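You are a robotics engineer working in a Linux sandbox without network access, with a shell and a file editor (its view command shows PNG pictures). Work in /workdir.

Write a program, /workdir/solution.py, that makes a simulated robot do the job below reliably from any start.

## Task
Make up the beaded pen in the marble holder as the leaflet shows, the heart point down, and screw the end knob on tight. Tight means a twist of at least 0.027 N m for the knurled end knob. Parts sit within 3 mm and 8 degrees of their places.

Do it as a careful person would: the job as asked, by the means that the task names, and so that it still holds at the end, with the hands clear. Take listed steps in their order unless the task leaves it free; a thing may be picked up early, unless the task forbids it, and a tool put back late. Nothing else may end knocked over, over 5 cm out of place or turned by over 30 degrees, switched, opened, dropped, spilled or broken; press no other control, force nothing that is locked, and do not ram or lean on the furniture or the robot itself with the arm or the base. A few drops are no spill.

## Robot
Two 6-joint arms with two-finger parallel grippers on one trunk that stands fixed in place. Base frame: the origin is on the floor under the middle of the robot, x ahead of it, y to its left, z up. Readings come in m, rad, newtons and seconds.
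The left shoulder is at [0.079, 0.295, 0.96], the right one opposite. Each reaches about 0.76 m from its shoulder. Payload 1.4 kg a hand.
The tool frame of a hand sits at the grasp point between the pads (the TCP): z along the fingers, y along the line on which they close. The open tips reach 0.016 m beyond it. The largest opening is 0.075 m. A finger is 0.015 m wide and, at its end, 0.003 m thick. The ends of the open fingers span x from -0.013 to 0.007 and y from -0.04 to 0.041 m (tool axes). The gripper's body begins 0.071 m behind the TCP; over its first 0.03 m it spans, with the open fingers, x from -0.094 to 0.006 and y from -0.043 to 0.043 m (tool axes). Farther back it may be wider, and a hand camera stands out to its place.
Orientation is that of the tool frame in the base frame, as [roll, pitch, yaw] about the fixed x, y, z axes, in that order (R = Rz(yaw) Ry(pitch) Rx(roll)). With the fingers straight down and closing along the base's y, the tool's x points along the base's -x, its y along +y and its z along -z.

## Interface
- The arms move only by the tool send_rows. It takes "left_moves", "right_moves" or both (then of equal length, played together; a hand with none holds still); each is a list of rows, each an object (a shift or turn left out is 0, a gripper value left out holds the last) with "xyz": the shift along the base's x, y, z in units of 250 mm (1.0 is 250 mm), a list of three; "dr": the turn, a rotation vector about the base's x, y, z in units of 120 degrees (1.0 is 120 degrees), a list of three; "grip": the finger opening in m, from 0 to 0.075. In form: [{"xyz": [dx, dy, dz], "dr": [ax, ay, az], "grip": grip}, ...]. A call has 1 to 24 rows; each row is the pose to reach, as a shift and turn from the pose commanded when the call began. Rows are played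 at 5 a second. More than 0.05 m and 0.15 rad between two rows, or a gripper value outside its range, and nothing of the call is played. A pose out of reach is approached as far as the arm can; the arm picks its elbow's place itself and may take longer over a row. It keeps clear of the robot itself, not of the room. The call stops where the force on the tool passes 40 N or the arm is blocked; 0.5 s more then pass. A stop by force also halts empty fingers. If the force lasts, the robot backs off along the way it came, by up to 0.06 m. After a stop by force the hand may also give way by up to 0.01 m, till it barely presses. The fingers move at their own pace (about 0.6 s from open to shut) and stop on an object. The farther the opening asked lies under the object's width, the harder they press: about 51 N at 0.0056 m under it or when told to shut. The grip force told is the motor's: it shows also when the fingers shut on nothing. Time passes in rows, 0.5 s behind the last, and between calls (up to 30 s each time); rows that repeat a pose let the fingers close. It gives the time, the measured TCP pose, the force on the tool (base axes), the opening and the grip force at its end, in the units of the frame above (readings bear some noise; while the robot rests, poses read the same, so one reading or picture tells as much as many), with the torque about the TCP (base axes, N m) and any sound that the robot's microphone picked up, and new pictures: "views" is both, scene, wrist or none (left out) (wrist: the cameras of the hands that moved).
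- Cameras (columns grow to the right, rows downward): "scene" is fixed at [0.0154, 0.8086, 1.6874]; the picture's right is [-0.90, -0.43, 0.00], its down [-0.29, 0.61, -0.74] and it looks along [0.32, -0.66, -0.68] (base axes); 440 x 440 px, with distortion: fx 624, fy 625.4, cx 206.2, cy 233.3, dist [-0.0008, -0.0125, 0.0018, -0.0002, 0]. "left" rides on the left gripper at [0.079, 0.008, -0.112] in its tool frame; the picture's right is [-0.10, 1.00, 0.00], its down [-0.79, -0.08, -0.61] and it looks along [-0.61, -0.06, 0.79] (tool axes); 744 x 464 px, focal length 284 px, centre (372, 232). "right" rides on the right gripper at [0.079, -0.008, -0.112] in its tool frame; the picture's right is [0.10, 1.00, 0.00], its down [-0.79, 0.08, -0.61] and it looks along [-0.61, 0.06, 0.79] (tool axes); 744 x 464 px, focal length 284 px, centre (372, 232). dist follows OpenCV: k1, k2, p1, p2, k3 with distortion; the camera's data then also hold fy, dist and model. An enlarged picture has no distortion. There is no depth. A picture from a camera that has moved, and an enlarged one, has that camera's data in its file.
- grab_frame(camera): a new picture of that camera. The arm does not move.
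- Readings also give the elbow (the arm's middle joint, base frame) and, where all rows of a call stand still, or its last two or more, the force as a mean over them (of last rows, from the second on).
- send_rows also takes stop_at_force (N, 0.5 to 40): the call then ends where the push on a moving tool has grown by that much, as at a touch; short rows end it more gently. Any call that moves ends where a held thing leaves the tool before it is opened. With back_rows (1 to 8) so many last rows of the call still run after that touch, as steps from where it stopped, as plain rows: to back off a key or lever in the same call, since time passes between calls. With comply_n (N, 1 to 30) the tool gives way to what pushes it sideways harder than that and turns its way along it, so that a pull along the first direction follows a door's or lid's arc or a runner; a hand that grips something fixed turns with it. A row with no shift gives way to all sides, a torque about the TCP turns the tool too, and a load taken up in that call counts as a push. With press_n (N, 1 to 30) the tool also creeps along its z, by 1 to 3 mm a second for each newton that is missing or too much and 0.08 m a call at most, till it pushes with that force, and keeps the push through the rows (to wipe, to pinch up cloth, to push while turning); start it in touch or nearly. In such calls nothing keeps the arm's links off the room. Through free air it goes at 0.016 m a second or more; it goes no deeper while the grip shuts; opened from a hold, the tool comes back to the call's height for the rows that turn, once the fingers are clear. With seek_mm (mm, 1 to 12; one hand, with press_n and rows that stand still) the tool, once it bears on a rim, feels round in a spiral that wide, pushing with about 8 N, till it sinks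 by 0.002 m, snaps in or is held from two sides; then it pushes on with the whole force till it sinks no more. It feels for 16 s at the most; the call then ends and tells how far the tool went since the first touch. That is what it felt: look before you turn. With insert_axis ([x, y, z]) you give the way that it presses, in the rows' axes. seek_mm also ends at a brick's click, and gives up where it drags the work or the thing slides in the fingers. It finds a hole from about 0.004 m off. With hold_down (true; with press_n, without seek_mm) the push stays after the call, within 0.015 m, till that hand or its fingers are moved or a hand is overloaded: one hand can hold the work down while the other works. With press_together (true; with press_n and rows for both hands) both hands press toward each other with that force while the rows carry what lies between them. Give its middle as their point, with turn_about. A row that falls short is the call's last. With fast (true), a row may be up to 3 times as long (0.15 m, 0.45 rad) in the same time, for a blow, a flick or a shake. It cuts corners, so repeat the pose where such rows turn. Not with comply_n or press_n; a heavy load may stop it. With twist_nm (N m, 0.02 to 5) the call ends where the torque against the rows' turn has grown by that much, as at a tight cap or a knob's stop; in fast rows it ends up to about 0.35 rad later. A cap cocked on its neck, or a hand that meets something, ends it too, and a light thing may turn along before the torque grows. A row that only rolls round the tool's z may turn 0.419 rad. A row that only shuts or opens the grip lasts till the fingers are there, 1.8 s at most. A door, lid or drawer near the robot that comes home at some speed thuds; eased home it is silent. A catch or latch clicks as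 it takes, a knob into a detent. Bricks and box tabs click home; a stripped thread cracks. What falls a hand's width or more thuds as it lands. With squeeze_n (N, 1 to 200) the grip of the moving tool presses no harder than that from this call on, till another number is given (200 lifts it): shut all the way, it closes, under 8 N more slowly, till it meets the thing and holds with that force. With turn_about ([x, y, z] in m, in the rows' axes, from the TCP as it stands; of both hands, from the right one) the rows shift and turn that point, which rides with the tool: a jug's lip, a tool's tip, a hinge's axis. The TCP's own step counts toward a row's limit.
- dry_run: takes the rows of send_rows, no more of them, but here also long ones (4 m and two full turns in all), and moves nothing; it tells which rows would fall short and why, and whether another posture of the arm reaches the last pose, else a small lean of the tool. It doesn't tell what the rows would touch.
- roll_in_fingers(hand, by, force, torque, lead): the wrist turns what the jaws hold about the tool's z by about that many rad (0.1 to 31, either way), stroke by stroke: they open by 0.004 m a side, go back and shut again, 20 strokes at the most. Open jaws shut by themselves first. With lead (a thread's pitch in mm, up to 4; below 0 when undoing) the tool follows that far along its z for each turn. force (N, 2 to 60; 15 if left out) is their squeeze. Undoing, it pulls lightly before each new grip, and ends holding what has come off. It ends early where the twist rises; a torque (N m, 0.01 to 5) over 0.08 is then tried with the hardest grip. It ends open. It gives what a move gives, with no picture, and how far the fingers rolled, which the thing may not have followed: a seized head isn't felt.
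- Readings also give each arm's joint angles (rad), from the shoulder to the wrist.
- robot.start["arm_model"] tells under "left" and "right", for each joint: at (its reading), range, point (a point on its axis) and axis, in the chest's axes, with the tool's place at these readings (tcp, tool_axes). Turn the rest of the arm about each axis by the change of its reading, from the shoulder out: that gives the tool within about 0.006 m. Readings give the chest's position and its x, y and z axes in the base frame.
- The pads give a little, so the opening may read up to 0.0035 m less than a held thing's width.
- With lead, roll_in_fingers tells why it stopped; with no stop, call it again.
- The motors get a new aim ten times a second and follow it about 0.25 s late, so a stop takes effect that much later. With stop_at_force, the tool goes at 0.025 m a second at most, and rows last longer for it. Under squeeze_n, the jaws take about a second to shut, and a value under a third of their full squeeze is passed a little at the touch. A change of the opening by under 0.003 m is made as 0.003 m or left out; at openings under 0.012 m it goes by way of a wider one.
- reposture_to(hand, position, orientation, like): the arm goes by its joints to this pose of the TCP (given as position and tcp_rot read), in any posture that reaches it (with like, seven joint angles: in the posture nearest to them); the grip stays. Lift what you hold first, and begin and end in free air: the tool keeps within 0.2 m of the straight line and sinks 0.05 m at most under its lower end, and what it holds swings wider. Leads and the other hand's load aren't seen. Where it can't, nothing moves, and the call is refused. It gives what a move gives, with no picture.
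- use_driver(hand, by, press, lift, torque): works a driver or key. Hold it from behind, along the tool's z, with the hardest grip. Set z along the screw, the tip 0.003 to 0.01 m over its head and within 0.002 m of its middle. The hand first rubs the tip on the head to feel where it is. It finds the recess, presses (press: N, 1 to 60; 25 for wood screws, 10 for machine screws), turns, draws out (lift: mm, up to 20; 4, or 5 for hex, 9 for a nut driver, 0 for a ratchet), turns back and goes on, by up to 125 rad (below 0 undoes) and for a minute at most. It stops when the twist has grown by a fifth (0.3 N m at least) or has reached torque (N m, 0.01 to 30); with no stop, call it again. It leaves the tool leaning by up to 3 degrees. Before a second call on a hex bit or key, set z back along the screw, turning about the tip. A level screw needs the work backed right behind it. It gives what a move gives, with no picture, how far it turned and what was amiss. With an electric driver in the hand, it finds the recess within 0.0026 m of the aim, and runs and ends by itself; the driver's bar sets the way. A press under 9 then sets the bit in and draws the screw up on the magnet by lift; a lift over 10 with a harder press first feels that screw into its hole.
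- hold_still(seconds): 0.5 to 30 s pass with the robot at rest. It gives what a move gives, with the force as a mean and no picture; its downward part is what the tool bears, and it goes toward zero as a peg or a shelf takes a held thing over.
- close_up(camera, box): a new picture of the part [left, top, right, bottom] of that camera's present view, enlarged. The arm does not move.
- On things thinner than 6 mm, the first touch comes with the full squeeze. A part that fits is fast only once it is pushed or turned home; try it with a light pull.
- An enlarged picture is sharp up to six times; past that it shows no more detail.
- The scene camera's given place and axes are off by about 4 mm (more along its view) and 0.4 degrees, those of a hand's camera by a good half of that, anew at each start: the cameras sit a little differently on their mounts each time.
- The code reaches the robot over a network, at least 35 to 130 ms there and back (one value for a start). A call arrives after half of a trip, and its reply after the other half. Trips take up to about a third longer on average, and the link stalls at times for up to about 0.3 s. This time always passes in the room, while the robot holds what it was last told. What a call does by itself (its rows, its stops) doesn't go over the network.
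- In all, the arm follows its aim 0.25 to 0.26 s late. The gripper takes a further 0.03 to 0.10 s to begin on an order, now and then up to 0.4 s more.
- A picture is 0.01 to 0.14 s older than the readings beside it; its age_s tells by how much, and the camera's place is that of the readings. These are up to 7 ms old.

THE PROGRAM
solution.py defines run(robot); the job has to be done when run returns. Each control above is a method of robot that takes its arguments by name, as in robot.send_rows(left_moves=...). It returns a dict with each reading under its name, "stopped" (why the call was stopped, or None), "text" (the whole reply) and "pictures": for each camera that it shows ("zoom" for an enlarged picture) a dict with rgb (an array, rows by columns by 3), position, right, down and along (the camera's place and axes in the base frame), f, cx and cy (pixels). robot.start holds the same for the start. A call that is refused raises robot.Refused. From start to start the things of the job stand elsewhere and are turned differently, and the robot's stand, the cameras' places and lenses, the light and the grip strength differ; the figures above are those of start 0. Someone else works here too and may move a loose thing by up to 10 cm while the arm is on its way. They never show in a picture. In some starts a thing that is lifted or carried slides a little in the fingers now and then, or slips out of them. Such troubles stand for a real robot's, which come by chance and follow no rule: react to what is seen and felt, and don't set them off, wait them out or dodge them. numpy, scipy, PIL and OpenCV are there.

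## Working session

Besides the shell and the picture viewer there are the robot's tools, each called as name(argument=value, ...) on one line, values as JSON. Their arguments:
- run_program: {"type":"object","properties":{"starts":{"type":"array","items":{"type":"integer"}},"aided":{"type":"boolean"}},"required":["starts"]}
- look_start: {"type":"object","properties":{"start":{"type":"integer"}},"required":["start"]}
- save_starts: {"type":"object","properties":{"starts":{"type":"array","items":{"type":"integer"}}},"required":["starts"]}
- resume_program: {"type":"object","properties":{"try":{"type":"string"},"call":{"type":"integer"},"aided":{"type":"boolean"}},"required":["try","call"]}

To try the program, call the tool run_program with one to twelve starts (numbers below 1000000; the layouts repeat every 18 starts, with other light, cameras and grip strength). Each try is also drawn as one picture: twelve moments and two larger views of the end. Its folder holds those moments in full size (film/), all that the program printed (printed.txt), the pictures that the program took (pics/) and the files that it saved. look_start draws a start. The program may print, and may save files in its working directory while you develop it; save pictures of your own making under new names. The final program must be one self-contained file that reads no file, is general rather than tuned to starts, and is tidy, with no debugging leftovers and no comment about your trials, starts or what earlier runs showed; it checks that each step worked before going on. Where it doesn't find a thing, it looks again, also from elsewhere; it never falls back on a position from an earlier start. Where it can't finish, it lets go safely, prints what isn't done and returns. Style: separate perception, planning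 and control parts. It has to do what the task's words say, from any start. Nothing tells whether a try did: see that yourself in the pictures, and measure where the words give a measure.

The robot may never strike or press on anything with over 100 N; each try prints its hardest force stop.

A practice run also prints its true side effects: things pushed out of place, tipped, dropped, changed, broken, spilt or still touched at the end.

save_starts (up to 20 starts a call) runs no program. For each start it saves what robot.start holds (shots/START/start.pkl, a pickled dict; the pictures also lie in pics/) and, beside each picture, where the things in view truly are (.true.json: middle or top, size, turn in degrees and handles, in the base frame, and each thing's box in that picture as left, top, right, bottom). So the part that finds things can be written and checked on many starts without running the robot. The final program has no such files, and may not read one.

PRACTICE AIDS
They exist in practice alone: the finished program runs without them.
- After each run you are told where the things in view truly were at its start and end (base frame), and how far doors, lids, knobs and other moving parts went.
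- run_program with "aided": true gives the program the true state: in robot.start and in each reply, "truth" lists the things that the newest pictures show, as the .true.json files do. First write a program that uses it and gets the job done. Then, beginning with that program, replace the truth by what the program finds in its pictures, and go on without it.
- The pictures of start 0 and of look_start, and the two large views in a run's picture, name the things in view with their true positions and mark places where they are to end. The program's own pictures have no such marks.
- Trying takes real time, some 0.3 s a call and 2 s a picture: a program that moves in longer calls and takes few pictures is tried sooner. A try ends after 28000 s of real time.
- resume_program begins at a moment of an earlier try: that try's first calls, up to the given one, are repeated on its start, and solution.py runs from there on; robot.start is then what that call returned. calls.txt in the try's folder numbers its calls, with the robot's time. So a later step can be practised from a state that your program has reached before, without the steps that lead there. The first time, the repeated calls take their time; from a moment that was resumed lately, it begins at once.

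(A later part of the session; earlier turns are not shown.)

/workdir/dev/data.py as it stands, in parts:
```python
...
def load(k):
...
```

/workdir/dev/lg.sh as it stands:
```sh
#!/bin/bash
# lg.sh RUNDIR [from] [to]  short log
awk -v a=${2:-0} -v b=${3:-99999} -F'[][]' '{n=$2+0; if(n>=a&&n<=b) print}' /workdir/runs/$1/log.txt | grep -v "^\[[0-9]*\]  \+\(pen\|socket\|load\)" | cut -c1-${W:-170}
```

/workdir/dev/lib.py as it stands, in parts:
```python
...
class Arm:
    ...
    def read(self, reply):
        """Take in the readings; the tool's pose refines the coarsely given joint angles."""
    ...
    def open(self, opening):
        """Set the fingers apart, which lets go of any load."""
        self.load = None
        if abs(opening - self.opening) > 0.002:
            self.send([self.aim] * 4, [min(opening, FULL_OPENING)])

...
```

```bash
cd /workdir; cat src/10_geometry.py src/15_shapes.py; cat dev/q3.py; cat dev/q1.py; cat dev/p1.py
```

```text
# =============================================================================
# Geometry
# =============================================================================

UP = np.array([0.0, 0.0, 1.0])
MOVING_JOINTS = [0, 1, 3, 4, 5, 6]      # the readings list a seventh joint that is fixed


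def unit(v):
    v = np.asarray(v, float)
    return v / np.maximum(np.linalg.norm(v, axis=-1, keepdims=True), 1e-12)


def norm(v):
    return np.linalg.norm(v, axis=-1)


def rot(vector):
    """Rotation matrix (or matrices) of a rotation vector."""
    vector = np.array(vector, float)
    return Rotation.from_rotvec(vector.reshape(-1, 3)).as_matrix().reshape(vector.shape + (3,))


def rotvec(matrix):
    return Rotation.from_matrix(np.reshape(matrix, (-1, 3, 3))).as_rotvec().reshape(np.shape(matrix)[:-1])


def spin(yaw):
    """Rotation (or rotations) about the upright."""
    return rot(np.multiply.outer(yaw, UP))


def apply(R, v):
    """Each vector turned by its rotation."""
    return np.einsum("...ij,...j->...i", R, v)


def wrap(angle, period=2 * np.pi):
    return (angle + period / 2) % period - period / 2


def heading(v):
    return np.arctan2(v[..., 1], v[..., 0])


def level(angle):
    """Horizontal unit vector with that heading."""
    return np.stack([np.cos(angle), np.sin(angle), np.zeros_like(angle)], axis=-1)


def angle_between(a, b):
    return np.arccos(np.clip(np.sum(unit(a) * unit(b), axis=-1), -1, 1))


def turn_onto(a, b):
    """The smallest rotation that takes direction a to direction b."""
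    axis = np.cross(a, b)
    if norm(axis) < 1e-9:
        axis = frame_around(a)[:, 0]
    return rot(unit(axis) * angle_between(a, b))


def frame_around(axis):
    """A right-handed frame whose third column is the axis."""
    z = unit(axis)
    x = unit(np.cross([0.0, 1.0, 0.0] if abs(z[1]) < 0.9 else [1.0, 0.0, 0.0], z))
    return np.column_stack([x, np.cross(z, x), z])


def tool_rotation(yaw, tilt):
    """Fingers down with the camera behind, then tipped forward by tilt and headed along yaw."""
    return spin(yaw) @ rot(np.multiply.outer(tilt, [0, -1, 0])) @ np.diag([-1.0, 1.0, -1.0])


def combinations_of(*lists):
    """Arrays that run through every combination of the lists' items together."""
    picks = np.indices([len(items) for items in lists]).reshape(len(lists), -1)
    return [np.asarray(items)[pick] for items, pick in zip(lists, picks)]


def nearest_point(origins, directions, guess):
    """The point that lies closest to all the given rays; the guess settles what they leave open."""
    across = np.eye(3) - directions[:, :, None] * directions[:, None, :]
    return guess + np.linalg.solve(across.sum(0) + 0.003 * np.eye(3), np.einsum("nij,nj->i", across, origins - guess))


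class Chain:
    """Kinematics of one arm; every method takes a batch of joint vectors."""

    def __init__(self, start, side):
        model = start["arm_model"][side]
        origin, axes = np.array(start["chest position"]), np.array(start["chest axes"])
        self.rest = np.array(model["at"])[MOVING_JOINTS]
        self.limits = np.array(model["range"])[MOVING_JOINTS]
        self.points = np.array(model["point"])[MOVING_JOINTS] @ axes + origin
        self.axes = unit(np.array(model["axis"])[MOVING_JOINTS] @ axes)
        self.tcp = np.array(model["tcp"]) @ axes + origin
        self.tool = rot(rotvec((np.array(model["tool_axes"]) @ axes).T))
        self.cross = np.cross(np.eye(3), self.axes[:, None, :])

    def forward(self, q):
        """TCP, tool rotation, joint points and joint axes."""
        turn = (np.asarray(q) - self.rest)[..., None, None]
        turns = np.eye(3) + np.sin(turn) * self.cross + (1 - np.cos(turn)) * (self.cross @ self.cross)
        R = np.broadcast_to(np.eye(3), turn.shape[:-3] + (3, 3))
        shift = np.zeros(turn.shape[:-3] + (3,))
        points, axes = [], []
        for j in range(6):
            points.append(R @ self.points[j] + shift)
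            axes.append(R @ self.axes[j])
            R = R @ turns[..., j, :, :]
            shift = points[-1] - R @ self.points[j]
        return R @ self.tcp + shift, R @ self.tool, np.stack(points, -2), np.stack(axes, -2)

    def pose(self, q):
        return self.forward(q)[:2]

    def jacobian(self, q):
        """TCP, tool rotation, and how the joints shift and turn the tool."""
        p, R, points, axes = self.forward(q)
        columns = np.concatenate([np.cross(axes, p[..., None, :] - points), axes], -1)
        return p, R, np.swapaxes(columns, -1, -2)

    def inverse(self, p, R, seed=None):
        """Joints for tool poses with the elbow up, and whether each pose is reached."""
        p = np.asarray(p, float)
        if seed is None:
            seed = np.zeros(p.shape[:-1] + (6,)) + [0.0, 0.5, 1.5, 0.7, np.pi / 2, 0.0]
            swing = heading(p - self.points[0]) - heading(self.points[3] - self.points[0])
            seed[..., 0] = self.rest[0] + swing * self.axes[0, 2]
        shape = p.shape[:-1]
        q = np.array(np.broadcast_to(seed, shape + (6,))).reshape(-1, 6)
        p, R = p.reshape(-1, 3), np.broadcast_to(R, shape + (3, 3)).reshape(-1, 3, 3)
        busy, misses = np.arange(len(p)), np.full(len(p), np.inf)
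        for attempt in range(30):
            at, turned, jacobian = self.jacobian(q[busy])
            error = np.hstack([p[busy] - at, 0.3 * rotvec(R[busy] @ np.swapaxes(turned, 1, 2))])
            gaining = (norm(error) > 1e-6) & ((norm(error) < 0.95 * misses[busy]) | (attempt < 8))
            misses[busy] = norm(error)
            busy, error, jacobian = busy[gaining], error[gaining], jacobian[gaining] * np.repeat([1, 0.3], 3)[:, None]
            if not len(busy):
                break
            transposed = np.swapaxes(jacobian, 1, 2)
            damping = (1e-8 + 0.02 * np.sum(error ** 2, 1))[:, None, None] * np.eye(6)
            step = np.linalg.solve(transposed @ jacobian + damping, transposed @ error[..., None])[..., 0]
            step /= np.maximum(1.0, np.abs(step).max(1, keepdims=True) / 0.5)
            q[busy] = np.clip(q[busy] + step, self.limits[:, 0] - 0.2, self.limits[:, 1] + 0.2)
        return q.reshape(shape + (6,)), misses.reshape(shape) < 1e-4
# =============================================================================
# Shapes of the parts, the hand and the things around them
# =============================================================================


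def turned_solid(profile, sides=48):
    """Points on a solid of revolution about z, from (radius, z) pairs in mm."""
    ring = level(np.arange(sides) * 2 * np.pi / sides)
    return np.vstack([radius * ring + z * UP for radius, z in profile]) / 1000


def dome(radius, base, rise, angles):
    return [(radius * np.cos(a), base + rise * np.sin(a)) for a in np.radians(angles)]


def heart_lobe(sign):
    """One convex half of the heart, whose faces look along y."""
    rim = np.array([(0, -10), (4.5, -10), (9.3, -5.0), (12.3, -0.5), (13, 3.5), (12.3, 6.8), (9.8, 9.3),
                    (6.3, 10), (2.8, 8.9), (0, 6.3)])
    face = rim + (rim[:, :1] > 0) * unit((5, 1) - rim) * 1.0
    return np.array([(sign * x, side * y, z) for outline, y in ((rim, 4.3), (face, 5.5))
                     for x, z in outline for side in (1, -1)]) / 1000


def barrel_pieces(foot=-64, rod_foot=9):
    """The barrel's six-sided body, collar and rod; foot and rod_foot tell in mm where they begin to show."""
    body = turned_solid([(4.6 if foot == -64 else 5.77, foot), (5.77, foot + 2), (5.77, 5)], 6)[:, [1, 0, 2]]
    return (("pink", body), ("gold", turned_solid([(5.5, 5), (5.5, 9)], 24)),
            ("gold", turned_solid([(1.3, rod_foot), (1.3, 78.4), (0.7, 79)], 16)))


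def all_round(width, height=0.0):
    return tuple((angle, width, height, 0.0) for angle in range(0, 360, 15))


@dataclass(frozen=True, eq=False)
class Kind:
    """A sort of part. Its frame has z along the bore, pointing up in the finished pen."""

    name: str
    pieces: tuple           # convex pieces of its outline, as (colour, points)
    height: float
    squeeze: float          # N
    grips: tuple            # (hand's heading in degrees, width between the pads, height on the part, drawback)
    rests: tuple            # ways to lie, as (turn from upright, degrees of yaw after which it looks the same)
    tilts: tuple = tuple(range(-30, 80, 5))     # degrees by which a hand may lean against the bore
    reversible: bool = False
    soft: bool = False

    @property
    def colour(self):
        return self.pieces[0][0]

    @property
    def points(self):
        return np.vstack([points for _, points in self.pieces])

    @property
    def is_ball(self):
        return self.pieces[0][1] is BALL


UPRIGHT, ON_SIDE = (0, 0, 0), (0, np.pi / 2, 0)
BALL = turned_solid(dome(8, 0, 8, np.linspace(-61, 61, 15)))
PURPLE = Kind("purple bead", (("purple", BALL),), 0.014, 3, all_round(0.016), ((UPRIGHT, 0),),
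              reversible=True, soft=True)
GREEN = replace(PURPLE, name="green bead", pieces=(("green", BALL),))
SPACER = Kind("gold spacer", (("gold", turned_solid([(3.3, -4), (6.85, -2.3), (6.85, 2.3), (3.3, 4)])),),
              0.008, 9, all_round(0.014), ((UPRIGHT, 0), (ON_SIDE, 180)), reversible=True)
HEART = Kind("heart bead", (("red", heart_lobe(1)), ("red", heart_lobe(-1))), 0.020, 3,
             ((0, 0.011, 0.0, 0.0), (180, 0.011, 0.0, 0.0), (90, 0.026, 0.0035, 0.6), (270, 0.026, 0.0035, 0.6)),
             ((UPRIGHT, 180), ((np.pi / 2, 0, 0), 360), ((0, 0.88, 0), 360), ((np.pi, 0, 0), 180)), soft=True)
KNOB = Kind("end knob", (("gold", turned_solid([(6.3, -8), (6.9, -7.4)] + dome(6.9, 1.5, 6.5, range(0, 90, 11)))),),
            0.016, 9, all_round(0.014, -0.003), ((UPRIGHT, 0), (ON_SIDE, 360)))
BARREL = Kind("pen barrel", barrel_pieces() + (("gold", turned_solid([(0.6, -79), (4.0, -64)], 24)),), 0.158, 25,
              tuple((angle, 0.010 if angle % 60 else 0.0115, -0.031, 0.0) for angle in range(0, 360, 30)),
              ((ON_SIDE, 360),), tilts=(60, 65, 70))
BEADS = (PURPLE, SPACER, HEART, SPACER, GREEN)      # from the collar up, as the leaflet shows them

PINK_MIDDLE, COLLAR_TOP, ROD_TOP = -0.0295, 0.009, 0.079     # in the barrel's frame
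HOLDER_RADIUS, HOLDER_HEIGHT, SOCKET_DEPTH = 0.040, 0.044, 0.036
MOUTH_LEVEL, KNOB_SEAT = SOCKET_DEPTH - ROD_TOP, 0.083      # likewise, once the pen stands in the holder
HOLDER = turned_solid([(42, 2), (42, -44)])         # about the socket's mouth, a little enlarged


def stack_top(count):
    """Height in the barrel's frame up to which so many beads fill the rod."""
    return COLLAR_TOP + sum(kind.height for kind in BEADS[:count])


def seat_of(kind, count):
    """Height in the barrel's frame at which a part's middle comes to rest over so many beads."""
    return KNOB_SEAT + 0.002 if kind is KNOB else stack_top(count) + kind.height / 2


def pen_pieces(count):
    """What shows of the pen in the holder with so many beads on. The heart spins freely, so it only hides things."""
    pieces = barrel_pieces(1000 * MOUTH_LEVEL, 1000 * stack_top(count))
    for k, kind in enumerate(BEADS[:count]):
        colour, points = (None, turned_solid([(6, -10), (13, 0), (13, 10)], 16)) if kind is HEART else kind.pieces[0]
        pieces += ((colour, points + (stack_top(k) + kind.height / 2) * UP),)
    return pieces


PAD_DEPTHS = (0.010, 0.011, 0.012, 0.013, 0.0138, 0.0145, 0.0152)      # along the tool's z, where the pads may hold


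def hand_pieces(opening):
    """The fingers and the body of a hand, as convex point sets in its tool frame."""
    def slab(stations):
        return np.array([(x, y, z) for z, back, front, inner, outer in stations
                         for x in (back, front) for y in (inner, outer)]) / 1000

    stations = [(17, -5, 7, 0, 3), (-3, -23, 7, 0, 7), (-33, -50, 7, 0, 22), (-52, -94, 7, 0, 28)]
    finger = [slab(pair) for pair in zip(stations, stations[1:])]
    fingers = [(piece + [0, opening / 2, 0]) * [1, side, 1] for side in (1, -1) for piece in finger]
    rail = slab([(-56, -94, 7, -46, 46), (-88, -94, 7, -46, 46)])
    motor = turned_solid([(31, -88), (31, -200)], 8) + [-0.044, 0, 0]
    return fingers + [rail, motor]


def finger_ends(opening):
    """The outline of the two fingers' ends in the tool frame."""
    stations = [(16.3, -4.8, 4.8, 2.0), (15.1, -7.1, 6, 2.2), (-25, -43, 6, 10.3)]
    finger = np.array([(x, y + 0.3 + 500 * opening, z) for z, back, front, thickness in stations
                       for x in (back, front) for y in (0, thickness)]) / 1000
    return tuple(("dark", finger * [1, side, 1]) for side in (1, -1))


def fingertips(opening):
    return np.array([(x, side * (opening / 2 + 0.003), 0.017) for x in (-0.005, 0.007) for side in (1, -1)])
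from q1 import *
S=pickle.load(open('/workdir/runs/041_start56/sends.pkl','rb'))
j,T=cp('41.56',540);A=j.crew.arms[0]
np.set_printoptions(precision=3,suppress=True)
print([np.round(x,2) for x in A.planner.shunned])
for s in S:
    if s[1]=='left' and (419<=s[0]<=432 or 474<=s[0]<=495 or s[0]>535):
        print(s[0],'from',s[2],'aim',s[6][-1],'mot',s[7],A.model.chain.pose(s[7])[0],len(s[6]))
s=j.scene
c,turn=plan_delivery(A.planner,s,A.load,5,A.partner.planner.parked_obstacle);print(c)
for g in(0.03,0.01,0):
    p,R=j.pose_over(A,turn,g);q,st=A.planner.postures(p,R);print(q,st,p,dg(heading(np.cross(R[:,1],UP))),A.planner.gap(q,s.walls,0.014))
print(mm(s.walls[0].middle),s.walls[0].normal,T['leaflet'])
from rec import *
def cp(r,n):
    j,T,c=pickle.load(open(run_dir(r)+'/cp%d.pkl'%n,'rb'));return j,T
def why(s,P,part,holds,n=8):
    support=s.support(part);sunk=(support.top if support else s.table)-part.foot
    obs=s.obstacles(without=(part,support))
    print('obstacles',[(i,type(b).__name__,mm(np.atleast_2d(b.corners).mean(0)[:2]).astype(int).tolist(),int(mm(b.top-s.table))) if isinstance(b,Block) else (i,'wall',mm(b.middle).tolist(),b.normal.round(2).tolist()) for i,b in enumerate(obs)])
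    for pl in P:
        G=candidate_grasps(pl,part,list(holds),part.foot);rows=[]
        for g in G:
            p,R=g.tool_pose(part);q,st=pl.postures(p+(sunk+np.array([0,.012,.04]))[:,None]*UP,R)
            if np.isfinite(st.max()):
                gaps=[pl.gap(q,[b],g.opening).min() for b in obs]
                rows.append((min(gaps),int(np.argmin(gaps)),gd(g),round(st.max(),2)))
        rows.sort(key=lambda r:-r[0]);print(len(G),len(rows))
        for r in rows[:n]: print('  %.1f'%(1000*r[0]),*r[1:])
if __name__=='__main__':
    j,T=cp('40.45',63);s=j.scene;P=j.crew.planners
    part=[p for p in s.parts if p.kind is PURPLE][0];print(pd(part),mm(s.holder),mm(s.table))
    why(s,P,part,list(loose_holds(part)))
    print(T['leaflet'],T['bead board'])
from o1 import *
KN={'purple bead':PURPLE,'gold spacer':SPACER,'heart bead':HEART,'green bead':GREEN,'knurled end knob':KNOB,'pen barrel':BARREL}
def scene_of(k):
    f=f'/workdir/cache/scene{k}.pkl';M,V,W,T,cloud,off=calv(k)
    if not os.path.exists(f):
        s=read_scene(V,find_leaflets(cloud));s.parts=[(p.kind.name,p.p,p.R) for p in s.parts];pickle.dump(s,open(f,'wb'))
    s=pickle.load(open(f,'rb'));s.parts=[]
    h=[t for t in T if t['name']=='marble pen holder'][0];s.socket_yaw=np.radians(h['yaw']);off=off.copy();off[2]=s.table-0.74
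    for t in T:
        if t['name'] in KN:
            K=KN[t['name']];y,ti=np.radians([t['yaw'],t['tilt']])
            R=spin(y+np.pi*(K is BARREL))@rot([0,ti,0]) if ti>0.1 else spin(y) if K is HEART else np.eye(3)
            if K.is_ball and R[2,2]<0: R=lying_along(-R[:,2])
            s.parts.append(Part(K,np.array(t['centre'])+off,R,True))
    return M,s
def desc(g):
    R=g.load.picked_with;u=g.load.turn[:,2]
    return '%s yaw%4d tilt%3d lean%3d hold%3d w%4.1f o%2d gz%.1f c%.2f'%(g.planner.model.side[0],np.degrees(heading(np.cross(R[:,1],UP))),np.degrees(np.arctan2(-R[2,0],-R[2,2])),np.degrees(np.arcsin(R[2,1])),np.degrees(np.arctan2(-u[0],-u[2])),g.load.width*1000,g.opening*1000,g.load.offset[2]*1000,g.cost)
if __name__=='__main__':
  for k in map(int,sys.argv[1:]):
    M,s=scene_of(k);P=[Planner(m) for m in M.values()];print('---',k,flush=True)
    for n,K in enumerate((BARREL,)+BEADS+(KNOB,)):
        part=[p for p in s.parts if p.kind is K][0];t0=time.time();F=FetchPlan(P,s,max(n-1,0))
        try:
            g,pose=F.best(part,True);oa=[o for p,o in F.arms if p is g.planner][0]
            c,A=plan_delivery(g.planner,s,g.load,max(n-1,0),oa);R=A@g.load.turn.T
            if K is BARREL or pose or g.cost>1 or '-v' in os.environ.get('V',''): print('  %-12s'%K.name,desc(g),'| STAGE %s'%(pose[0]*1000).round() if pose else '| goal yaw%4d c%.2f'%(np.degrees(heading(np.cross(R[:,1],UP))),c),'%.1fs'%(time.time()-t0))
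        except Setback as e: print('  ',e)
        s.parts.remove(part);s.soundings.append(np.r_[part.p[:2],s.table])
        if K is BARREL: s.pen=Part(BARREL,s.holder+(ROD_TOP-SOCKET_DEPTH)*UP)
    knob=Part(KNOB,s.pen.at(0.084))
    if 0:print('  strokes',[(round(b[0],2),np.degrees(b[1]).round(),len(b[2])*10-10) if b[1] else None for b in(plan_strokes(p,s,knob,o) for p,o in F.arms)])
```

```bash
cd /workdir/dev; export OMP_NUM_THREADS=1; python3 q3.py 2>&1 | cut -c1-220; cd ..; grep -n "^\[\(48[0-9]\|49[0-2]\)\]" runs/041_start56/log.txt | cut -c1-230; sed -n '536,550p' runs/041_start56/calls.txt | cut -c1-400
```

```text
[array([0.86, 0.86, 1.45, 0.11, 1.62, 0.07]), array([0.45, 0.82, 0.92, 0.66, 1.74, 0.21])]
422 from [0.417 0.824 0.831 0.752 1.621 0.057] aim [0.429 0.8   0.951 0.614 1.629 0.062] mot [0.426 0.813 0.944 0.618 1.623 0.059] [0.608 0.058 0.952] 8
427 from [0.426 0.813 0.944 0.618 1.623 0.059] aim [0.429 0.8   0.951 0.62  1.631 0.062] mot [0.427 0.812 0.949 0.624 1.631 0.062] [0.606 0.06  0.95 ] 8
432 from [0.427 0.812 0.949 0.624 1.631 0.062] aim [0.429 0.8   0.951 0.614 1.623 0.062] mot [0.425 0.813 0.943 0.623 1.62  0.061] [0.607 0.059 0.952] 8
474 from [ 0.42   0.629  2.125 -0.424  1.515 -0.07 ] aim [ 0.42   0.496  2.113 -0.287  1.517 -0.071] mot [ 0.419  0.503  2.12  -0.29   1.514 -0.072] [0.481 0.105 0.811] 12
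475 from [ 0.419  0.503  2.12  -0.29   1.514 -0.072] aim [0.461 0.594 1.069 0.757 1.759 0.226] mot [0.459 0.59  1.075 0.753 1.754 0.22 ] [0.556 0.078 1.008] 16
476 from [0.459 0.59  1.075 0.753 1.754 0.22 ] aim [0.446 0.854 0.78  0.786 1.75  0.217] mot [0.449 0.858 0.776 0.787 1.752 0.218] [0.604 0.061 0.969] 9
483 from [0.448 0.858 0.777 0.787 1.752 0.218] aim [0.445 0.812 0.925 0.649 1.758 0.213] mot [0.446 0.821 0.924 0.653 1.757 0.213] [0.606 0.063 0.952] 8
488 from [0.446 0.821 0.924 0.653 1.757 0.213] aim [0.445 0.812 0.925 0.658 1.739 0.213] mot [0.444 0.82  0.923 0.656 1.734 0.213] [0.605 0.06  0.951] 8
493 from [0.444 0.82  0.923 0.656 1.734 0.213] aim [0.445 0.829 0.828 0.744 1.739 0.213] mot [0.445 0.822 0.827 0.744 1.735 0.213] [0.604 0.06  0.975] 9
495 from [0.445 0.822 0.827 0.744 1.735 0.213] aim [-0.446 -0.169  1.856  1.348  1.576 -0.441] mot [-0.443 -0.166  1.851  1.344  1.581 -0.441] [0.245 0.41  1.009] 27
549 from [0.446 1.162 0.494 1.251 1.719 0.236] aim [ 0.678  0.355  2.11  -0.126  1.67   0.116] mot [ 0.67   0.309  2.094 -0.113  1.662  0.114] [0.428 0.021 0.88 ] 16
550 from [ 0.67   0.309  2.094 -0.113  1.662  0.114] aim [ 0.68   0.488  2.164 -0.29   1.682  0.116] mot [ 0.676  0.42   2.182 -0.291  1.672  0.117] [0.421 0.026 0.828] 9
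551 from [ 0.676  0.42   2.182 -0.291  1.672  0.117] aim [ 0.669  0.593  2.162 -0.39   1.683  0.117] mot [ 0.668  0.528  2.185 -0.387  1.678  0.117] [0.424 0.029 0.794] 10
552 from [ 0.668  0.528  2.185 -0.387  1.678  0.117] aim [ 0.669  0.605  2.152 -0.392  1.673  0.114] mot [ 0.666  0.543  2.176 -0.394  1.67   0.113] [0.426 0.027 0.791] 8
553 from [ 0.666  0.543  2.176 -0.394  1.67   0.113] aim [ 0.678  0.613  2.145 -0.383  1.673  0.121] mot [ 0.674  0.553  2.171 -0.387  1.67   0.12 ] [0.423 0.024 0.787] 8
554 from [ 0.674  0.553  2.171 -0.387  1.67   0.12 ] aim [ 0.668  0.614  2.141 -0.389  1.673  0.113] mot [ 0.666  0.555  2.158 -0.389  1.669  0.115] [0.429 0.024 0.79 ] 8
555 from [ 0.666  0.555  2.158 -0.389  1.669  0.115] aim [ 0.678  0.653  2.155 -0.43   1.673  0.113] mot [ 0.672  0.586  2.191 -0.435  1.665  0.115] [0.419 0.027 0.774] 14
556 from [ 0.672  0.586  2.191 -0.435  1.665  0.115] aim [ 0.678  0.653  2.155 -0.43   1.673  0.113] mot [ 0.673  0.586  2.191 -0.435  1.667  0.115] [0.419 0.027 0.774] 4
557 from [ 0.673  0.586  2.191 -0.435  1.667  0.115] aim [ 0.678  0.488  2.155 -0.28   1.673  0.113] mot [ 0.674  0.431  2.168 -0.284  1.668  0.113] [0.422 0.025 0.826] 12
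558 from [ 0.674  0.431  2.168 -0.284  1.668  0.113] aim [-0.444 -0.126  1.835  1.352  1.576 -0.442] mot [-0.454 -0.146  1.761  1.401  1.55  -0.446] [0.251 0.41  1.026] 24
1.0197086935531352
[0.444 1.041 0.385 1.094 1.723 0.23 ] inf [0.592 0.069 0.944] -10.0 0.04
[0.444 0.966 0.614 0.942 1.723 0.229] 0.5602897923048867 [0.592 0.069 0.924] -10.0 0.04
[0.444 0.949 0.684 0.887 1.723 0.229] 0.5677633048593562 [0.592 0.07  0.914] -10.0 0.04
[ 737.3 -117.1  903.9] [-0.933 -0.002  0.36 ] [{'name': 'leaflet', 'centre': [0.754, 0.04, 0.883], 'size': [0.42, 0.145, 0.287], 'yaw': -90.0, 'tilt': 0, 'foot_top_z': [0.74, 1.027]}]
203:[482]  load [481, 482] off [2.9 0.2 8.7] end knob [601.7 67.4 933.8] ax[ 3.5 -1.4] yaw20 T-off [-4.3 -1.6 -8.2] yaw 117 tilt 4 F0.57 [1, 0.44] 9 [ 1.3 -4.7 0.4]
204:[482]  pen [479, 480] pen barrel [598.5 70. 819.1] ax[ 3.1 -1.5] yaw0 T-off [-5.5 -2. -7.9] yaw -51 tilt 2 [0.73, 0.71]
205:[482]  => across, along [ 3.2 27.7]
206:[482]  watcher dist 284.2 elev 1.2 az diff 55.6 worker yaw -10.0
207:[487]  load [486, 487] off [2.8 0.2 8.7] end knob [603.5 68.8 916. ] ax[ 2.2 -1.1] yaw20 T-off [-6.5 -1.2 -9. ] yaw 117 tilt 3 F0.72 [1, 0.67] 9 [-0.4 -3.8 -0.6]
208:[487]  pen [484, 485] pen barrel [596.1 69.9 817.8] ax[ 3.1 -1.4] yaw0 T-off [-7.9 -2.1 -9.2] yaw -51 tilt 2 [0.79, 0.69]
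209:[487]  => across, along [ 2.5 11.4]
210:[487]  landing miss 2.4 wrist [ 5.4 -11.9]
211:[492]  load [491, 492] off [2.8 0.2 8.3] end knob [602.2 67. 916.1] ax[-6.3 1.2] yaw19 T-off [-5.8 0. -8.9] yaw 116 tilt 3 F0.71 [0.97, 0.75] 9 [-0.2 -3.1 -1. ]
212:[492]  pen [489, 490] pen barrel [597.1 71.1 818. ] ax[ 3. -1.5] yaw0 T-off [-6.9 -0.9 -9. ] yaw -51 tilt 2 [0.79, 0.76]
213:[492]  => across, along [ 2.2 11.5]
214:[492]  landing miss 2.0 wrist [6.5 6.7]
215:[492] SETBACK the end knob cannot be lined up
536 1049.0 s send_rows
537 1050.7 s send_rows
538 1050.8 s close_up
539 1055.5 s send_rows
540 1055.6 s close_up
541 1061.7 s send_rows
542 1064.4 s send_rows
543 1069.8 s send_rows
544 1071.1 s send_rows
545 1073.0 s send_rows
546 1075.4 s send_rows
547 1077.8 s send_rows
548 1079.4 s send_rows
549 1083.6 s send_rows
550 1085.9 s send_rows
```

```bash
cd /workdir/dev; export OMP_NUM_THREADS=1; cat > q4.py <<'E'
import glob,pickle,numpy as np,sys,re
np.set_printoptions(precision=3,suppress=True,linewidth=200)
for d in sorted(sum([glob.glob('/workdir/runs/%s_*'%r) for r in sys.argv[1:]],[])):
    try: S=pickle.load(open(d+'/sends.pkl','rb'))
    except Exception as e: continue
    L=open(d+'/log.txt').read().split('\n')
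    marks=[(int(l[1:l.index(']')]),l[l.index(']')+2:][:22]) for l in L if l.startswith('[') and re.match(r'\[\d+\] (PICK|picked|SCREW|SETBACK|---- step|scene|PUT)',l)]
    q=np.array([s[7][2] for s in S]);k=q.argmin()
    m=[x for x in marks if x[0]<=S[k][0] and x[1].startswith(('PICK','SCREW','scene'))]
    inn=[]
    for s in S:
        if s[11] is not None and s[11][1] and len(s[6])>2:
            last=s[6][-2];lead=np.sign(np.round(last-s[6][-1],6));st=s[5]
            inn.append(np.abs(np.where(lead,last-s[7]-st[:,0]-lead*st[:,1],0)).max())
    inn=np.array(inn)
    h=[l for l in L if 'scene table' in l][0]
    print(d[-11:],int(d.split('start')[1])%18,'min elbow %.2f'%q[k],'n<0.8:',(q<0.8).sum(),m[-1:] ,re.search(r'holder (\[.*?\])',h).group(1),'innov>.015',(inn>.015).sum(),'max %.3f'%inn.max())
E
python3 q4.py 040 041
```

```text
040_start43 7 min elbow 0.74 n<0.8: 9 [(68, 'PICK pen barrel l yaw ')] [562. -26. 775.] innov>.015 6 max 0.025
040_start45 9 min elbow 0.88 n<0.8: 0 [(50, 'scene table 731.0 hold')] [506. 74. 775.] innov>.015 3 max 0.018
040_start46 10 min elbow 0.89 n<0.8: 0 [(59, 'PICK pen barrel l yaw ')] [320. 160. 779.] innov>.015 4 max 0.022
040_start47 11 min elbow 0.59 n<0.8: 4 [(476, 'SCREW right 80.1 -19.9')] [538. -22. 775.] innov>.015 18 max 0.047
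040_start48 12 min elbow 0.84 n<0.8: 0 [(58, 'PICK pen barrel l yaw ')] [446. 194. 776.] innov>.015 1 max 0.017
040_start49 13 min elbow 0.86 n<0.8: 0 [(443, 'SCREW left 31.4 -68.6 ')] [516. 146. 772.] innov>.015 9 max 0.026
040_start50 14 min elbow 0.84 n<0.8: 0 [(62, 'PICK pen barrel l yaw ')] [410. 194. 775.] innov>.015 1 max 0.020
040_start51 15 min elbow 0.50 n<0.8: 5 [(414, 'SCREW left 40.0 -60.0 ')] [568. 212. 779.] innov>.015 13 max 0.029
040_start52 16 min elbow 0.56 n<0.8: 9 [(471, 'SCREW left 26.4 -73.6 ')] [544. 94. 775.] innov>.015 8 max 0.030
040_start53 17 min elbow 0.79 n<0.8: 1 [(67, 'PICK pen barrel r yaw ')] [292. 190. 779.] innov>.015 25 max 0.045
041_start54 0 min elbow 0.69 n<0.8: 2 [(63, 'PICK pen barrel l yaw ')] [412. 262. 775.] innov>.015 5 max 0.019
041_start55 1 min elbow 0.70 n<0.8: 6 [(363, 'PICK end knob r yaw 59')] [518. 100. 779.] innov>.015 4 max 0.021
041_start56 2 min elbow 0.71 n<0.8: 6 [(162, 'scene table 731.0 hold')] [590. 72. 775.] innov>.015 10 max 0.093
041_start57 3 min elbow 0.67 n<0.8: 1 [(200, 'PICK heart bead r yaw ')] [480. 98. 779.] innov>.015 11 max 0.040
041_start58 4 min elbow 0.84 n<0.8: 0 [(204, 'PICK heart bead r yaw ')] [414. 160. 783.] innov>.015 5 max 0.019
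041_start59 5 min elbow 0.50 n<0.8: 6 [(216, 'PICK gold spacer l yaw')] [562. 132. 775.] innov>.015 22 max 0.047
041_start60 6 min elbow 0.77 n<0.8: 1 [(408, 'SCREW left 25.3 -74.7 ')] [494. 100. 779.] innov>.015 12 max 0.027
041_start61 7 min elbow 0.48 n<0.8: 17 [(492, 'SCREW right 78.7 -21.3')] [562. -26. 775.] innov>.015 27 max 0.065
041_start62 8 min elbow 0.87 n<0.8: 0 [(175, 'PICK gold spacer l yaw')] [518. 182. 775.] innov>.015 7 max 0.021
041_start63 9 min elbow 0.52 n<0.8: 19 [(97, 'PICK purple bead l yaw')] [506. 74. 775.] innov>.015 7 max 0.024
041_start64 10 min elbow 0.70 n<0.8: 5 [(460, 'SCREW left 22.1 -77.9 ')] [322. 160. 779.] innov>.015 1 max 0.016
041_start66 12 min elbow 0.65 n<0.8: 5 [(346, 'PICK heart bead l yaw ')] [446. 194. 772.] innov>.015 14 max 0.023
```

```bash
cd /workdir; for s in 55 61 66; do echo == $s; grep -n "SETBACK" runs/041_start$s/log.txt | cut -c1-250; done
```

```text
== 55
28:[114] SETBACK the right arm did not get through: stopped in row 2 (right hand): the held thing left the tool; the commanded pose is now the measured one
177:[369] SETBACK the end knob is not where it lay
228:[481] SETBACK it does not show whether the knob holds
== 61
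200:[449] SETBACK the left arm did not get through: stopped in row 3 (left hand): the held thing left the tool; the commanded pose is now the measured one
209:[500] SETBACK the knob does not show over the beads
== 66
25:[100] SETBACK there is no way to take the purple bead
32:[148] SETBACK the purple bead is not where it lay
```

```bash
cd /workdir; awk -F'[][]' '{n=$2+0; if(n>=412&&n<=545) print}' runs/041_start55/log.txt | cut -c1-200; echo; echo ======; awk -F'[][]' '{n=$2+0; if(n>=425&&n<=640) print}' runs/041_start61/log.txt | cut -c1-200
```

```text
[414] identify [410, 414] end knob [600. 60. 737.] -> end knob [597.4 60.5 743.5] ax[0. 0.] yaw0 T-off [ 1.4 4.5 -4.5] yaw 157 tilt 0 [1, 1]
[414] PICK end knob r yaw 75 tilt 50 lean 0 hold 50 w14 o26 gz12.6 c0.87
[420]  relocate [410, 414, 420] [ 1.8 -1.5 -4. ] end knob [599.2 59. 739.5] ax[ 0. -0.] yaw0 T-off [ 3.2 3. -8.5] yaw 157 tilt 0 [1, 1, 0.95]
[427]  shut 9 13.3 at [597.1 50.9 746.8]
[428] picked opening 13.3
[428] ---- step 6 real 700s cpu 97s
[435]  load [434, 435] off [ 0.8 -0. 10.2] end knob [522.2 93.6 938.7] ax[ 0.3 -2.1] yaw-20 T-off [ 5.2 1.6 -7.3] yaw 136 tilt 2 F0.74 [1, 0.95] 2 [-0.  1.2 -4.5]
[435]  pen [432, 433] pen barrel [521.5 97.2 819.9] ax[ 1.8 -1.9] yaw0 T-off [ 3.5 1.2 -7.1] yaw -45 tilt 2 [0.73, 0.83]
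[435]  => across, along [ 2.9 31.8]
[435]  watcher dist 282.2 elev 6.1 az diff -132.0 worker yaw 54.5
[440]  load [439, 440] off [ 1. -0.1 10.1] end knob [524.5 97.1 923.7] ax[ 0. -3.6] yaw-19 T-off [ 4.5 2.1 -7.3] yaw 137 tilt 3 F0.73 [1, 1] 2 [-0.7 1.7 -4.3]
[440]  pen [437, 438] pen barrel [521.1 97.5 819.5] ax[ 1.8 -1.8] yaw0 T-off [ 3.1 1.5 -7.5] yaw -45 tilt 2 [0.71, 0.84]
[440]  => across, along [ 3.3 17.2]
[440]  landing miss 2.0 wrist [7.8 8.8]
[445]  load [444, 445] off [ 1. -0. 10.1] end knob [523.4 94.4 913. ] ax[ 1.4 -2.3] yaw-19 T-off [ 4.4 2.4 -7. ] yaw 136 tilt 3 F0.75 [1, 0.98] 2 [-0.9 1.7 -3.6]
[445]  pen [442, 443] pen barrel [520.7 97.8 820.1] ax[ 1.8 -1.7] yaw0 T-off [ 2.7 1.8 -6.9] yaw -45 tilt 2 [0.78, 0.85]
[445]  => across, along [0.6 6. ]
[445]  landing miss 1.1 wrist [-5.5 -3.5]
[450]  load [449, 450] off [ 1. -0. 10.1] end knob [525.5 96.8 917.1] ax[ 0.9 -3. ] yaw-19 T-off [ 4.5 2.8 -6.9] yaw 136 tilt 3 F0.74 [1, 0.92] 2 [-1.  2. -3.8]
[450]  pen [447, 448] pen barrel [521.  97.4 820. ] ax[ 1.7 -1.5] yaw0 T-off [ 3.  1.4 -7. ] yaw -45 tilt 2 [0.74, 0.83]
[450]  => across, along [ 2.7 10.2]
[450]  landing miss 1.9 wrist [10.1 1.8]
[455]  load [454, 455] off [ 0.9 0. 10.1] end knob [523.1 94.4 913.9] ax[ 1.8 -2.4] yaw-19 T-off [ 4.1 3.4 -7.1] yaw 136 tilt 3 F0.75 [1, 0.92] 2 [-1.1 1.9 -3.5]
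[455]  pen [452, 453] pen barrel [520.5 98.2 820.2] ax[ 1.8 -1.8] yaw0 T-off [ 2.5 2.2 -6.8] yaw -45 tilt 2 [0.78, 0.87]
[455]  => across, along [1. 6.8]
[455]  landing miss 1.6 wrist [-7.7 -4.3]
[460]  load [459, 460] off [ 0.9 0.1 10.2] end knob [523.  94.8 914. ] ax[ 1.7 -2.7] yaw-19 T-off [ 4.  2.8 -7. ] yaw 136 tilt 3 F0.75 [1, 0.92] 2 [-0.9 1.6 -3.7]
[460]  pen [457, 458] pen barrel [521.1 97.5 819.9] ax[ 1.7 -1.6] yaw0 T-off [ 3.1 1.5 -7.1] yaw -45 tilt 2 [0.76, 0.83]
[460]  => across, along [0.9 7.2]
[460]  landing miss 1.2 wrist [-6.  1.5]
[465]  load [464, 465] off [ 0.9 0. 10.2] end knob [524.1 94.3 913.9] ax[ 1.6 -2.8] yaw-19 T-off [ 4.1 2.3 -8.1] yaw 136 tilt 3 F0.75 [1, 0.95] 2 [-1.1 2. -4.1]
[465]  pen [462, 463] pen barrel [521.  97.7 819.5] ax[ 1.8 -1.8] yaw0 T-off [ 3.  1.7 -7.5] yaw -45 tilt 2 [0.75, 0.86]
[465]  => across, along [0.3 7.5]
[465]  landing miss 0.9 wrist [-3.8 -3.7]
[466]  dip 11.5 went 8.3 [ 1.8 19.5 -3.7 -9.4 -0.6 1.4]
[467]  dip -10.0 went -0.7 [-0.3 -3.4 1.6 0.5 0.1 -0.9]
[471]  load [470, 471] off [ 1.  0. 10.2] end knob [525.3 95.3 906.2] ax[ 1.2 -3.5] yaw-19 T-off [ 4.3 2.3 -6.8] yaw 135 tilt 3 F0.74 [0.9, 0.85] 2 [-1.  2.1 -3.3]
[471]  pen [468, 469] pen barrel [521.7 97.4 820.3] ax[ 2.3 -1.6] yaw0 T-off [ 3.7 1.4 -6.7] yaw -46 tilt 3 [0.78, 0.87]
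[471]  => across, along [ 0.6 -1. ]
[472]  dip -5.0 went -0.2 [-0.4 -0.9 1.5 -2.3 -0.3 0. ]
[476]  load [475, 476] off [ 1.  0. 10.1] end knob [525.3 95.3 906.4] ax[ 1.1 -3.7] yaw-19 T-off [ 4.3 2.3 -6.6] yaw 135 tilt 3 F0.74 [0.9, 0.85] 2 [-1.4 2.4 -2.9]
[476]  pen [473, 474] pen barrel [521.6 97.2 820.7] ax[ 2.3 -1.6] yaw0 T-off [ 3.6 1.2 -6.3] yaw -46 tilt 3 [0.79, 0.84]
[476]  => across, along [ 0.9 -1.1]
[477]  dip -5.0 went 0.5 [ 0.4 0.2 1.2 0.3 0.2 -0. ]
[481]  load [480, 481] off [ 1.  0. 10.2] end knob [525.1 95.1 906. ] ax[ 1. -3.9] yaw-19 T-off [ 4.1 2.1 -7. ] yaw 135 tilt 3 F0.74 [0.9, 0.82] 2 [-1.1 2.1 -3.5]
[481]  pen [478, 479] pen barrel [521.7 97.4 820.1] ax[ 2.2 -1.7] yaw0 T-off [ 3.7 2.4 -6.9] yaw -46 tilt 3 [0.79, 0.89]
[481]  => across, along [ 0.6 -1. ]
[481] SETBACK it does not show whether the knob holds
[521] scene table 735.0 holder [520. 100. 779.] pen True walls 1 blocks 11 [('hea', 448, -240, 757), ('hea', 446, -208, 757), ('end', 176, -400, 757), ('end', 480, 304, 742), ('end', 226, -76, 737)]
[526]  pen [523, 526] pen barrel [519.5 100. 824.1] ax[ 2.1 -1.5] yaw0 T-off [ 1.5 4. -2.9] yaw -45 tilt 2 [0.52, 0.72]
[526]  height end knob 86.0 expected 85.0 [0.94, 0.96]
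[526] ---- step 6 real 859s cpu 119s
[526] SCREW left 26.4 -73.6 tilt 30.0
[533]  pen [530, 533] pen barrel [520.2 99.7 824.3] ax[ 2.3 -1.3] yaw0 T-off [ 2.2 3.7 -2.7] yaw -45 tilt 2 [0.73, 0.53]
[533]  height end knob 85.6 expected 85.0 [0.95, 0.95]
[533]  height green bead 65.8 expected 66.0 [0.86, 0.81]
[538]  shut 16 12.9 at [519.  97.1 916. ]
[541]  stroke 16 {'twist_nm': 0.03} False yaw -73.5

======
[425]  pen [424, 425] pen barrel [559.3 -22.6 822.1] ax[1.6 1.1] yaw0 T-off [12.3 1.4 -4.9] yaw -67 tilt 1 [0.85, 0.8]
[425]  height end knob 86.0 expected 85.0 [0.77, 0.86]
[426] ---- step 6 real 719s cpu 91s
[426] SCREW left 17.4 -82.6 tilt 50.0
[436]  pen [433, 436] pen barrel [558.2 -21.8 822.7] ax[1.5 0.9] yaw0 T-off [11.2 2.2 -4.3] yaw -67 tilt 1 [0.81, 0.85]
[436]  height end knob 85.9 expected 85.0 [0.92, 0.96]
[436]  height green bead 66.1 expected 66.0 [0.94, 0.93]
[441]  shut 16 13.3 at [552.6 -23.1 913.9]
[443]  stroke 16 {'twist_nm': 0.03} True yaw 14.9
[448]  shut 16 12.5 at [548.8 -24.1 917.9]
[449] SETBACK the left arm did not get through: stopped in row 3 (left hand): the held thing left the tool; the commanded pose is now the measured one
[486] scene table 731.0 holder [560. -24. 775.] pen True walls 1 blocks 11 [('hea', 460, -344, 753), ('hea', 638, 2, 748), ('end', 160, -96, 753)]
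[492]  pen [489, 492] pen barrel [563. -23.8 821.6] ax[1.3 0.3] yaw0 T-off [14.  0.2 -5.4] yaw -69 tilt 3 [0.52, 0.47]
[492]  height end knob 86.8 expected 85.0 [0.67, 0.56]
[492] ---- step 6 real 812s cpu 99s
[492] SCREW right 78.7 -21.3 tilt 50.0
[500]  pen [497, 500] pen barrel [568.3 -23.5 822.7] ax[1.2 1.3] yaw0 T-off [19.3 0.5 -4.3] yaw -69 tilt 3 [0.8, 0.4]
[500]  height end knob None expected 85.0 [0.29, 0.69]
[500]  height green bead 66.1 expected 66.0 [0.89, 0.23]
[500] SETBACK the knob does not show over the beads
[535] scene table 731.0 holder [562. -24. 775.] pen True walls 1 blocks 11 [('hea', 460, -346, 753), ('hea', 460, -322, 753), ('end', 160, -100, 753)]
[540]  pen [538, 540] pen barrel [561.9 -23.3 821.4] ax[2.3 0.6] yaw0 T-off [12.9 0.7 -5.6] yaw -69 tilt 3 [0.67, 0.59]
[540]  height end knob 86.3 expected 85.0 [0.92, 0.6]
[540] ---- step 6 real 879s cpu 107s
[540] SCREW right 78.8 -21.2 tilt 60.0
[549]  pen [546, 549] pen barrel [562.4 -23.8 821.7] ax[3.2 1.1] yaw0 T-off [13.4 0.2 -5.3] yaw -69 tilt 3 [0.89, 0.77]
[549]  height end knob 86.2 expected 85.0 [0.9, 0.76]
[549]  height green bead 66.3 expected 66.0 [0.92, 0.68]
[554]  shut 16 13.3 at [564.4 -31.6 912.6]
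[557]  stroke 16 {'twist_nm': 0.03} False yaw -21.0
[561]  shut 16 12.9 at [557.6 -34.1 913.6]
[564]  stroke 16 {'twist_nm': 0.03} False yaw -20.8
[569]  shut 16 12.9 at [558.7 -33.8 913.3]
[572]  stroke 16 {'twist_nm': 0.03} False yaw -20.6
[576]  shut 16 13.3 at [558.3 -34. 913.3]
[579]  stroke 16 {'twist_nm': 0.03} False yaw -20.9
[585]  shut 16 13.3 at [558.2 -33.5 913.5]
[588]  stroke 16 {'twist_nm': 0.03} False yaw -20.8
[593]  shut 16 13.3 at [559.1 -33.9 914.2]
[596]  stroke 16 {'twist_nm': 0.03} False yaw -21.2
[601]  shut 16 12.9 at [558.6 -33.8 914.4]
[604]  stroke 16 {'twist_nm': 0.03} False yaw -20.8
[609]  pen [606, 609] pen barrel [560.4 -23.7 822.1] ax[ 0.6 -0.7] yaw0 T-off [14.4 1.3 -4.9] yaw -74 tilt 1 [0.72, 0.74]
[609]  height end knob 84.5 expected 86.2 [0.73, 0.86]
[609]  height green bead 66.0 expected 66.0 [1, 0.68]
[612]  shut 16 12.9 at [560.1 -34. 911.5]
[615]  stroke 16 {'twist_nm': 0.03} False yaw -21.1
[621]  shut 16 13.3 at [558.6 -32.5 911.2]
[624]  stroke 16 {'twist_nm': 0.03} False yaw -21.1
[629]  shut 16 13.3 at [558.2 -32.5 911.6]
[632]  stroke 16 {'twist_nm': 0.03} False yaw -21.0
[638]  shut 16 13.3 at [558.4 -31.6 912.7]
```

```bash
cd /workdir; W=220 dev/lg.sh 041_start66 50 260; cat dev/rec.py
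```

```text
[50] calib 0.18
[50] scene table 728.0 holder [446. 194. 772.] pen False walls 1 blocks 11 [('pen', 550, 252, 750), ('pen', 662, 130, 750), ('pur', 628, 74, 735), ('gre', 494, 38, 735), ('hea', 538, 30, 735), ('hea', 538, 272, 750), ('e
[54] ---- step 0 real 164s cpu 25s
[58] identify [56, 58] pen barrel [550. 252. 750.] -> pen barrel [561.8 228. 750. ] axlying -62/0 yaw-62 T-off [ -3.2  1. -11. ] yaw 118 tilt 90 [0.7, 0.63]
[58] PICK pen barrel l yaw -61 tilt-24 lean 30 hold 65 w10 o22 gz-2.1 c1.56
[65]  relocate [56, 58, 65] [-0.9 -0.9 -1.1] pen barrel [560.9 227.1 748.8] axlying -61/0 yaw119 T-off [ -4.1  0.1 -12.2] yaw 118 tilt 90 [0.62, 0.49, 0.69]
[73]  shut 25 9.6 at [543.5 249. 757.4]
[74] picked opening 9.6
[74] ---- step 0 real 195s cpu 28s
[80]  => across, along [ 2.6 34.4]
[80]  watcher dist 317.1 elev 34.0 az diff 92.0 worker yaw -47.3
[84]  => across, along [0.6 8.8]
[87]  => across, along [ 0.4 -26. ]
[92] ---- step 1 real 231s cpu 33s
[100] identify [97, 100] purple bead [628. 74. 735.] -> purple bead [627.4 74.1 734.1] ax[0. 0.] yaw0 T-off [ -3.6 -0.9 -12.9] yaw 87 tilt 0 [1, 1]
[100] SETBACK there is no way to take the purple bead
[132] scene table 728.0 holder [444. 192. 772.] pen True walls 1 blocks 11 [('pur', 628, 74, 735), ('gre', 490, 36, 740), ('hea', 536, 28, 740), ('hea', 496, -292, 750), ('end', 450, -58, 735), ('end', 532, 102, 735), ('
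[137] ---- step 1 real 294s cpu 42s
[142] identify [139, 142] purple bead [628. 74. 735.] -> purple bead [626.9 74.9 734.6] ax[0. 0.] yaw0 T-off [ -4.1 -0.1 -12.4] yaw 87 tilt 0 [1, 1]
[142] PICK purple bead l yaw -15 tilt 35 lean 0 hold 35 w16 o28 gz12 c0.12
[148]  relocate [139, 142, 148] None None [1, 1, 0]
[148] SETBACK the purple bead is not where it lay
[188] scene table 728.0 holder [446. 194. 772.] pen True walls 1 blocks 11 [('pur', 606, -20, 735), ('gre', 494, 38, 735), ('hea', 536, 30, 740), ('hea', 494, -294, 750), ('end', 532, 102, 735), ('end', 450, -58, 735), (
[193] ---- step 1 real 360s cpu 51s
[201] identify [198, 201] purple bead [606. -20. 735.] -> purple bead [603.1 -22.1 735.8] axlying 72/10 yaw72 T-off [ -4.9 -2.1 -11.2] yaw 145 tilt 83 [1, 0.93]
[201] PICK purple bead r yaw 12 tilt 40 lean 0 hold109 w16 o28 gz11 c0.07
[208]  relocate [198, 201, 208] [ 0.1 -0.1 -0.6] purple bead [603.2 -22.1 735.2] axlying 72/10 yaw72 T-off [ -4.8 -2.1 -11.8] yaw 145 tilt 83 [1, 1, 1]
[216]  pinch 13.5 4.3 at [599.2 -23.3 744.5]
[217] picked opening 13.5
[217] PUT DOWN [441.1 54.8 746.3]
[233] identify [231, 233] purple bead [441.  59. 738.2] -> purple bead [441.9 60.1 738.5] axlying 159/7 yaw159 T-off [-3.1 -0.9 -8.5] yaw -125 tilt 83 [1, 1]
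[233] PICK purple bead r yaw 159 tilt-32 lean 0 hold 50 w16 o28 gz11 c0.74
[241]  relocate [231, 233, 241] [-0.6 -2.3 0.3] purple bead [441.3 57.8 738.8] axlying 159/7 yaw159 T-off [-3.7 -3.2 -8.2] yaw -125 tilt 83 [1, 1, 1]
[252]  pinch 13.2 3.0 at [436.5 60.3 748.8]
[253] picked opening 13.2
[253] ---- step 1 real 450s cpu 64s
from devrun import *
import glob
def run_dir(r): return '/workdir/runs/%03d_start%s'%(int(r.split('.')[0]),r.split('.')[1]) if '.' in str(r) else glob.glob('/workdir/runs/%03d_*'%int(r))[0]
def fill(d,v):
    for dd in [d]+sorted(glob.glob('/workdir/runs/*_'+d.split('_')[-1]),reverse=True):
        f=dd+'/v/%d.png'%v.n
        if os.path.exists(f) and dd<=d: v.rgb=cv2.imread(f)[...,::-1].copy();return v
def view(r,n):
    d=run_dir(r);v,T=pickle.load(open(d+'/v/%d.pkl'%n,'rb'));return fill(d,v),T
def call(r,n,name):
    d=run_dir(r);f=sorted(glob.glob(d+'/c/%d_%s_*.pkl'%(n,name)),key=lambda f:int(f.split('_')[-1][:-4]))[0]
    V,a,k,T=pickle.load(open(f,'rb'));V=[fill(d,v) for v in V]
    if name=='locate_load' and int(os.path.basename(d)[:3])<38:
        key=(d,V[0].model.side)
        if key not in OWN and a[0].kind is not BARREL: OWN[key]=(fit_fingers(V[0],V[0].hands[0]).views[0].place-V[0].place)@V[0].axes*[1,1,0]
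        if key in OWN: V[0]=V[0].displaced(V[0].axes@OWN[key])
    return V,a,k,T
OWN={}
def calls(r,name):
    return sorted({int(os.path.basename(f).split('_')[0]) for f in glob.glob(run_dir(r)+'/c/*_%s_*.pkl'%name)})
def over(v,items,like=None):
    im=None
    for pieces,p,R in items: im=draw(v,pieces,p,R,im=im,like=like)
    if im is None: im=v.rgb[...,::-1].copy()
    im=up(im);cv2.putText(im,str(v.n),(4,14),0,0.5,(0,255,255));return im
if __name__=='__main__':
    r=sys.argv[1];ims=[]
    for a in sys.argv[2:]:
        n,name=(a.split(':')+['view'])[:2];n=int(n)
        if name=='view': ims.append(over(view(r,n)[0],[]));continue
        if name=='load':
            V,a,k,T=call(r,n,'locate_load');p,V=locate_load(V,*a);ims+=[over(v,[(p.kind.pieces,p.p,p.R)]) for v in V]
        if name=='pen':
            V,a,k,T=call(r,n,'locate_pen');p,V=locate_pen(V,*a,**k);ims+=[over(v,[(pen_pieces(a[1]),p.p,p.R)]) for v in V]
        if name in('id','re'):
            V,a,k,T=call(r,n,'identify' if name=='id' else 'relocate');p=(identify if name=='id' else relocate)(V,*a) or a[0];ims+=[over(v,[(p.kind.pieces,p.p,p.R)]) for v in (V if name=='id' else V[-1:])]
    sheet(ims,scale=float(os.environ.get('S',1)),cols=int(os.environ.get('C',2)))
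```

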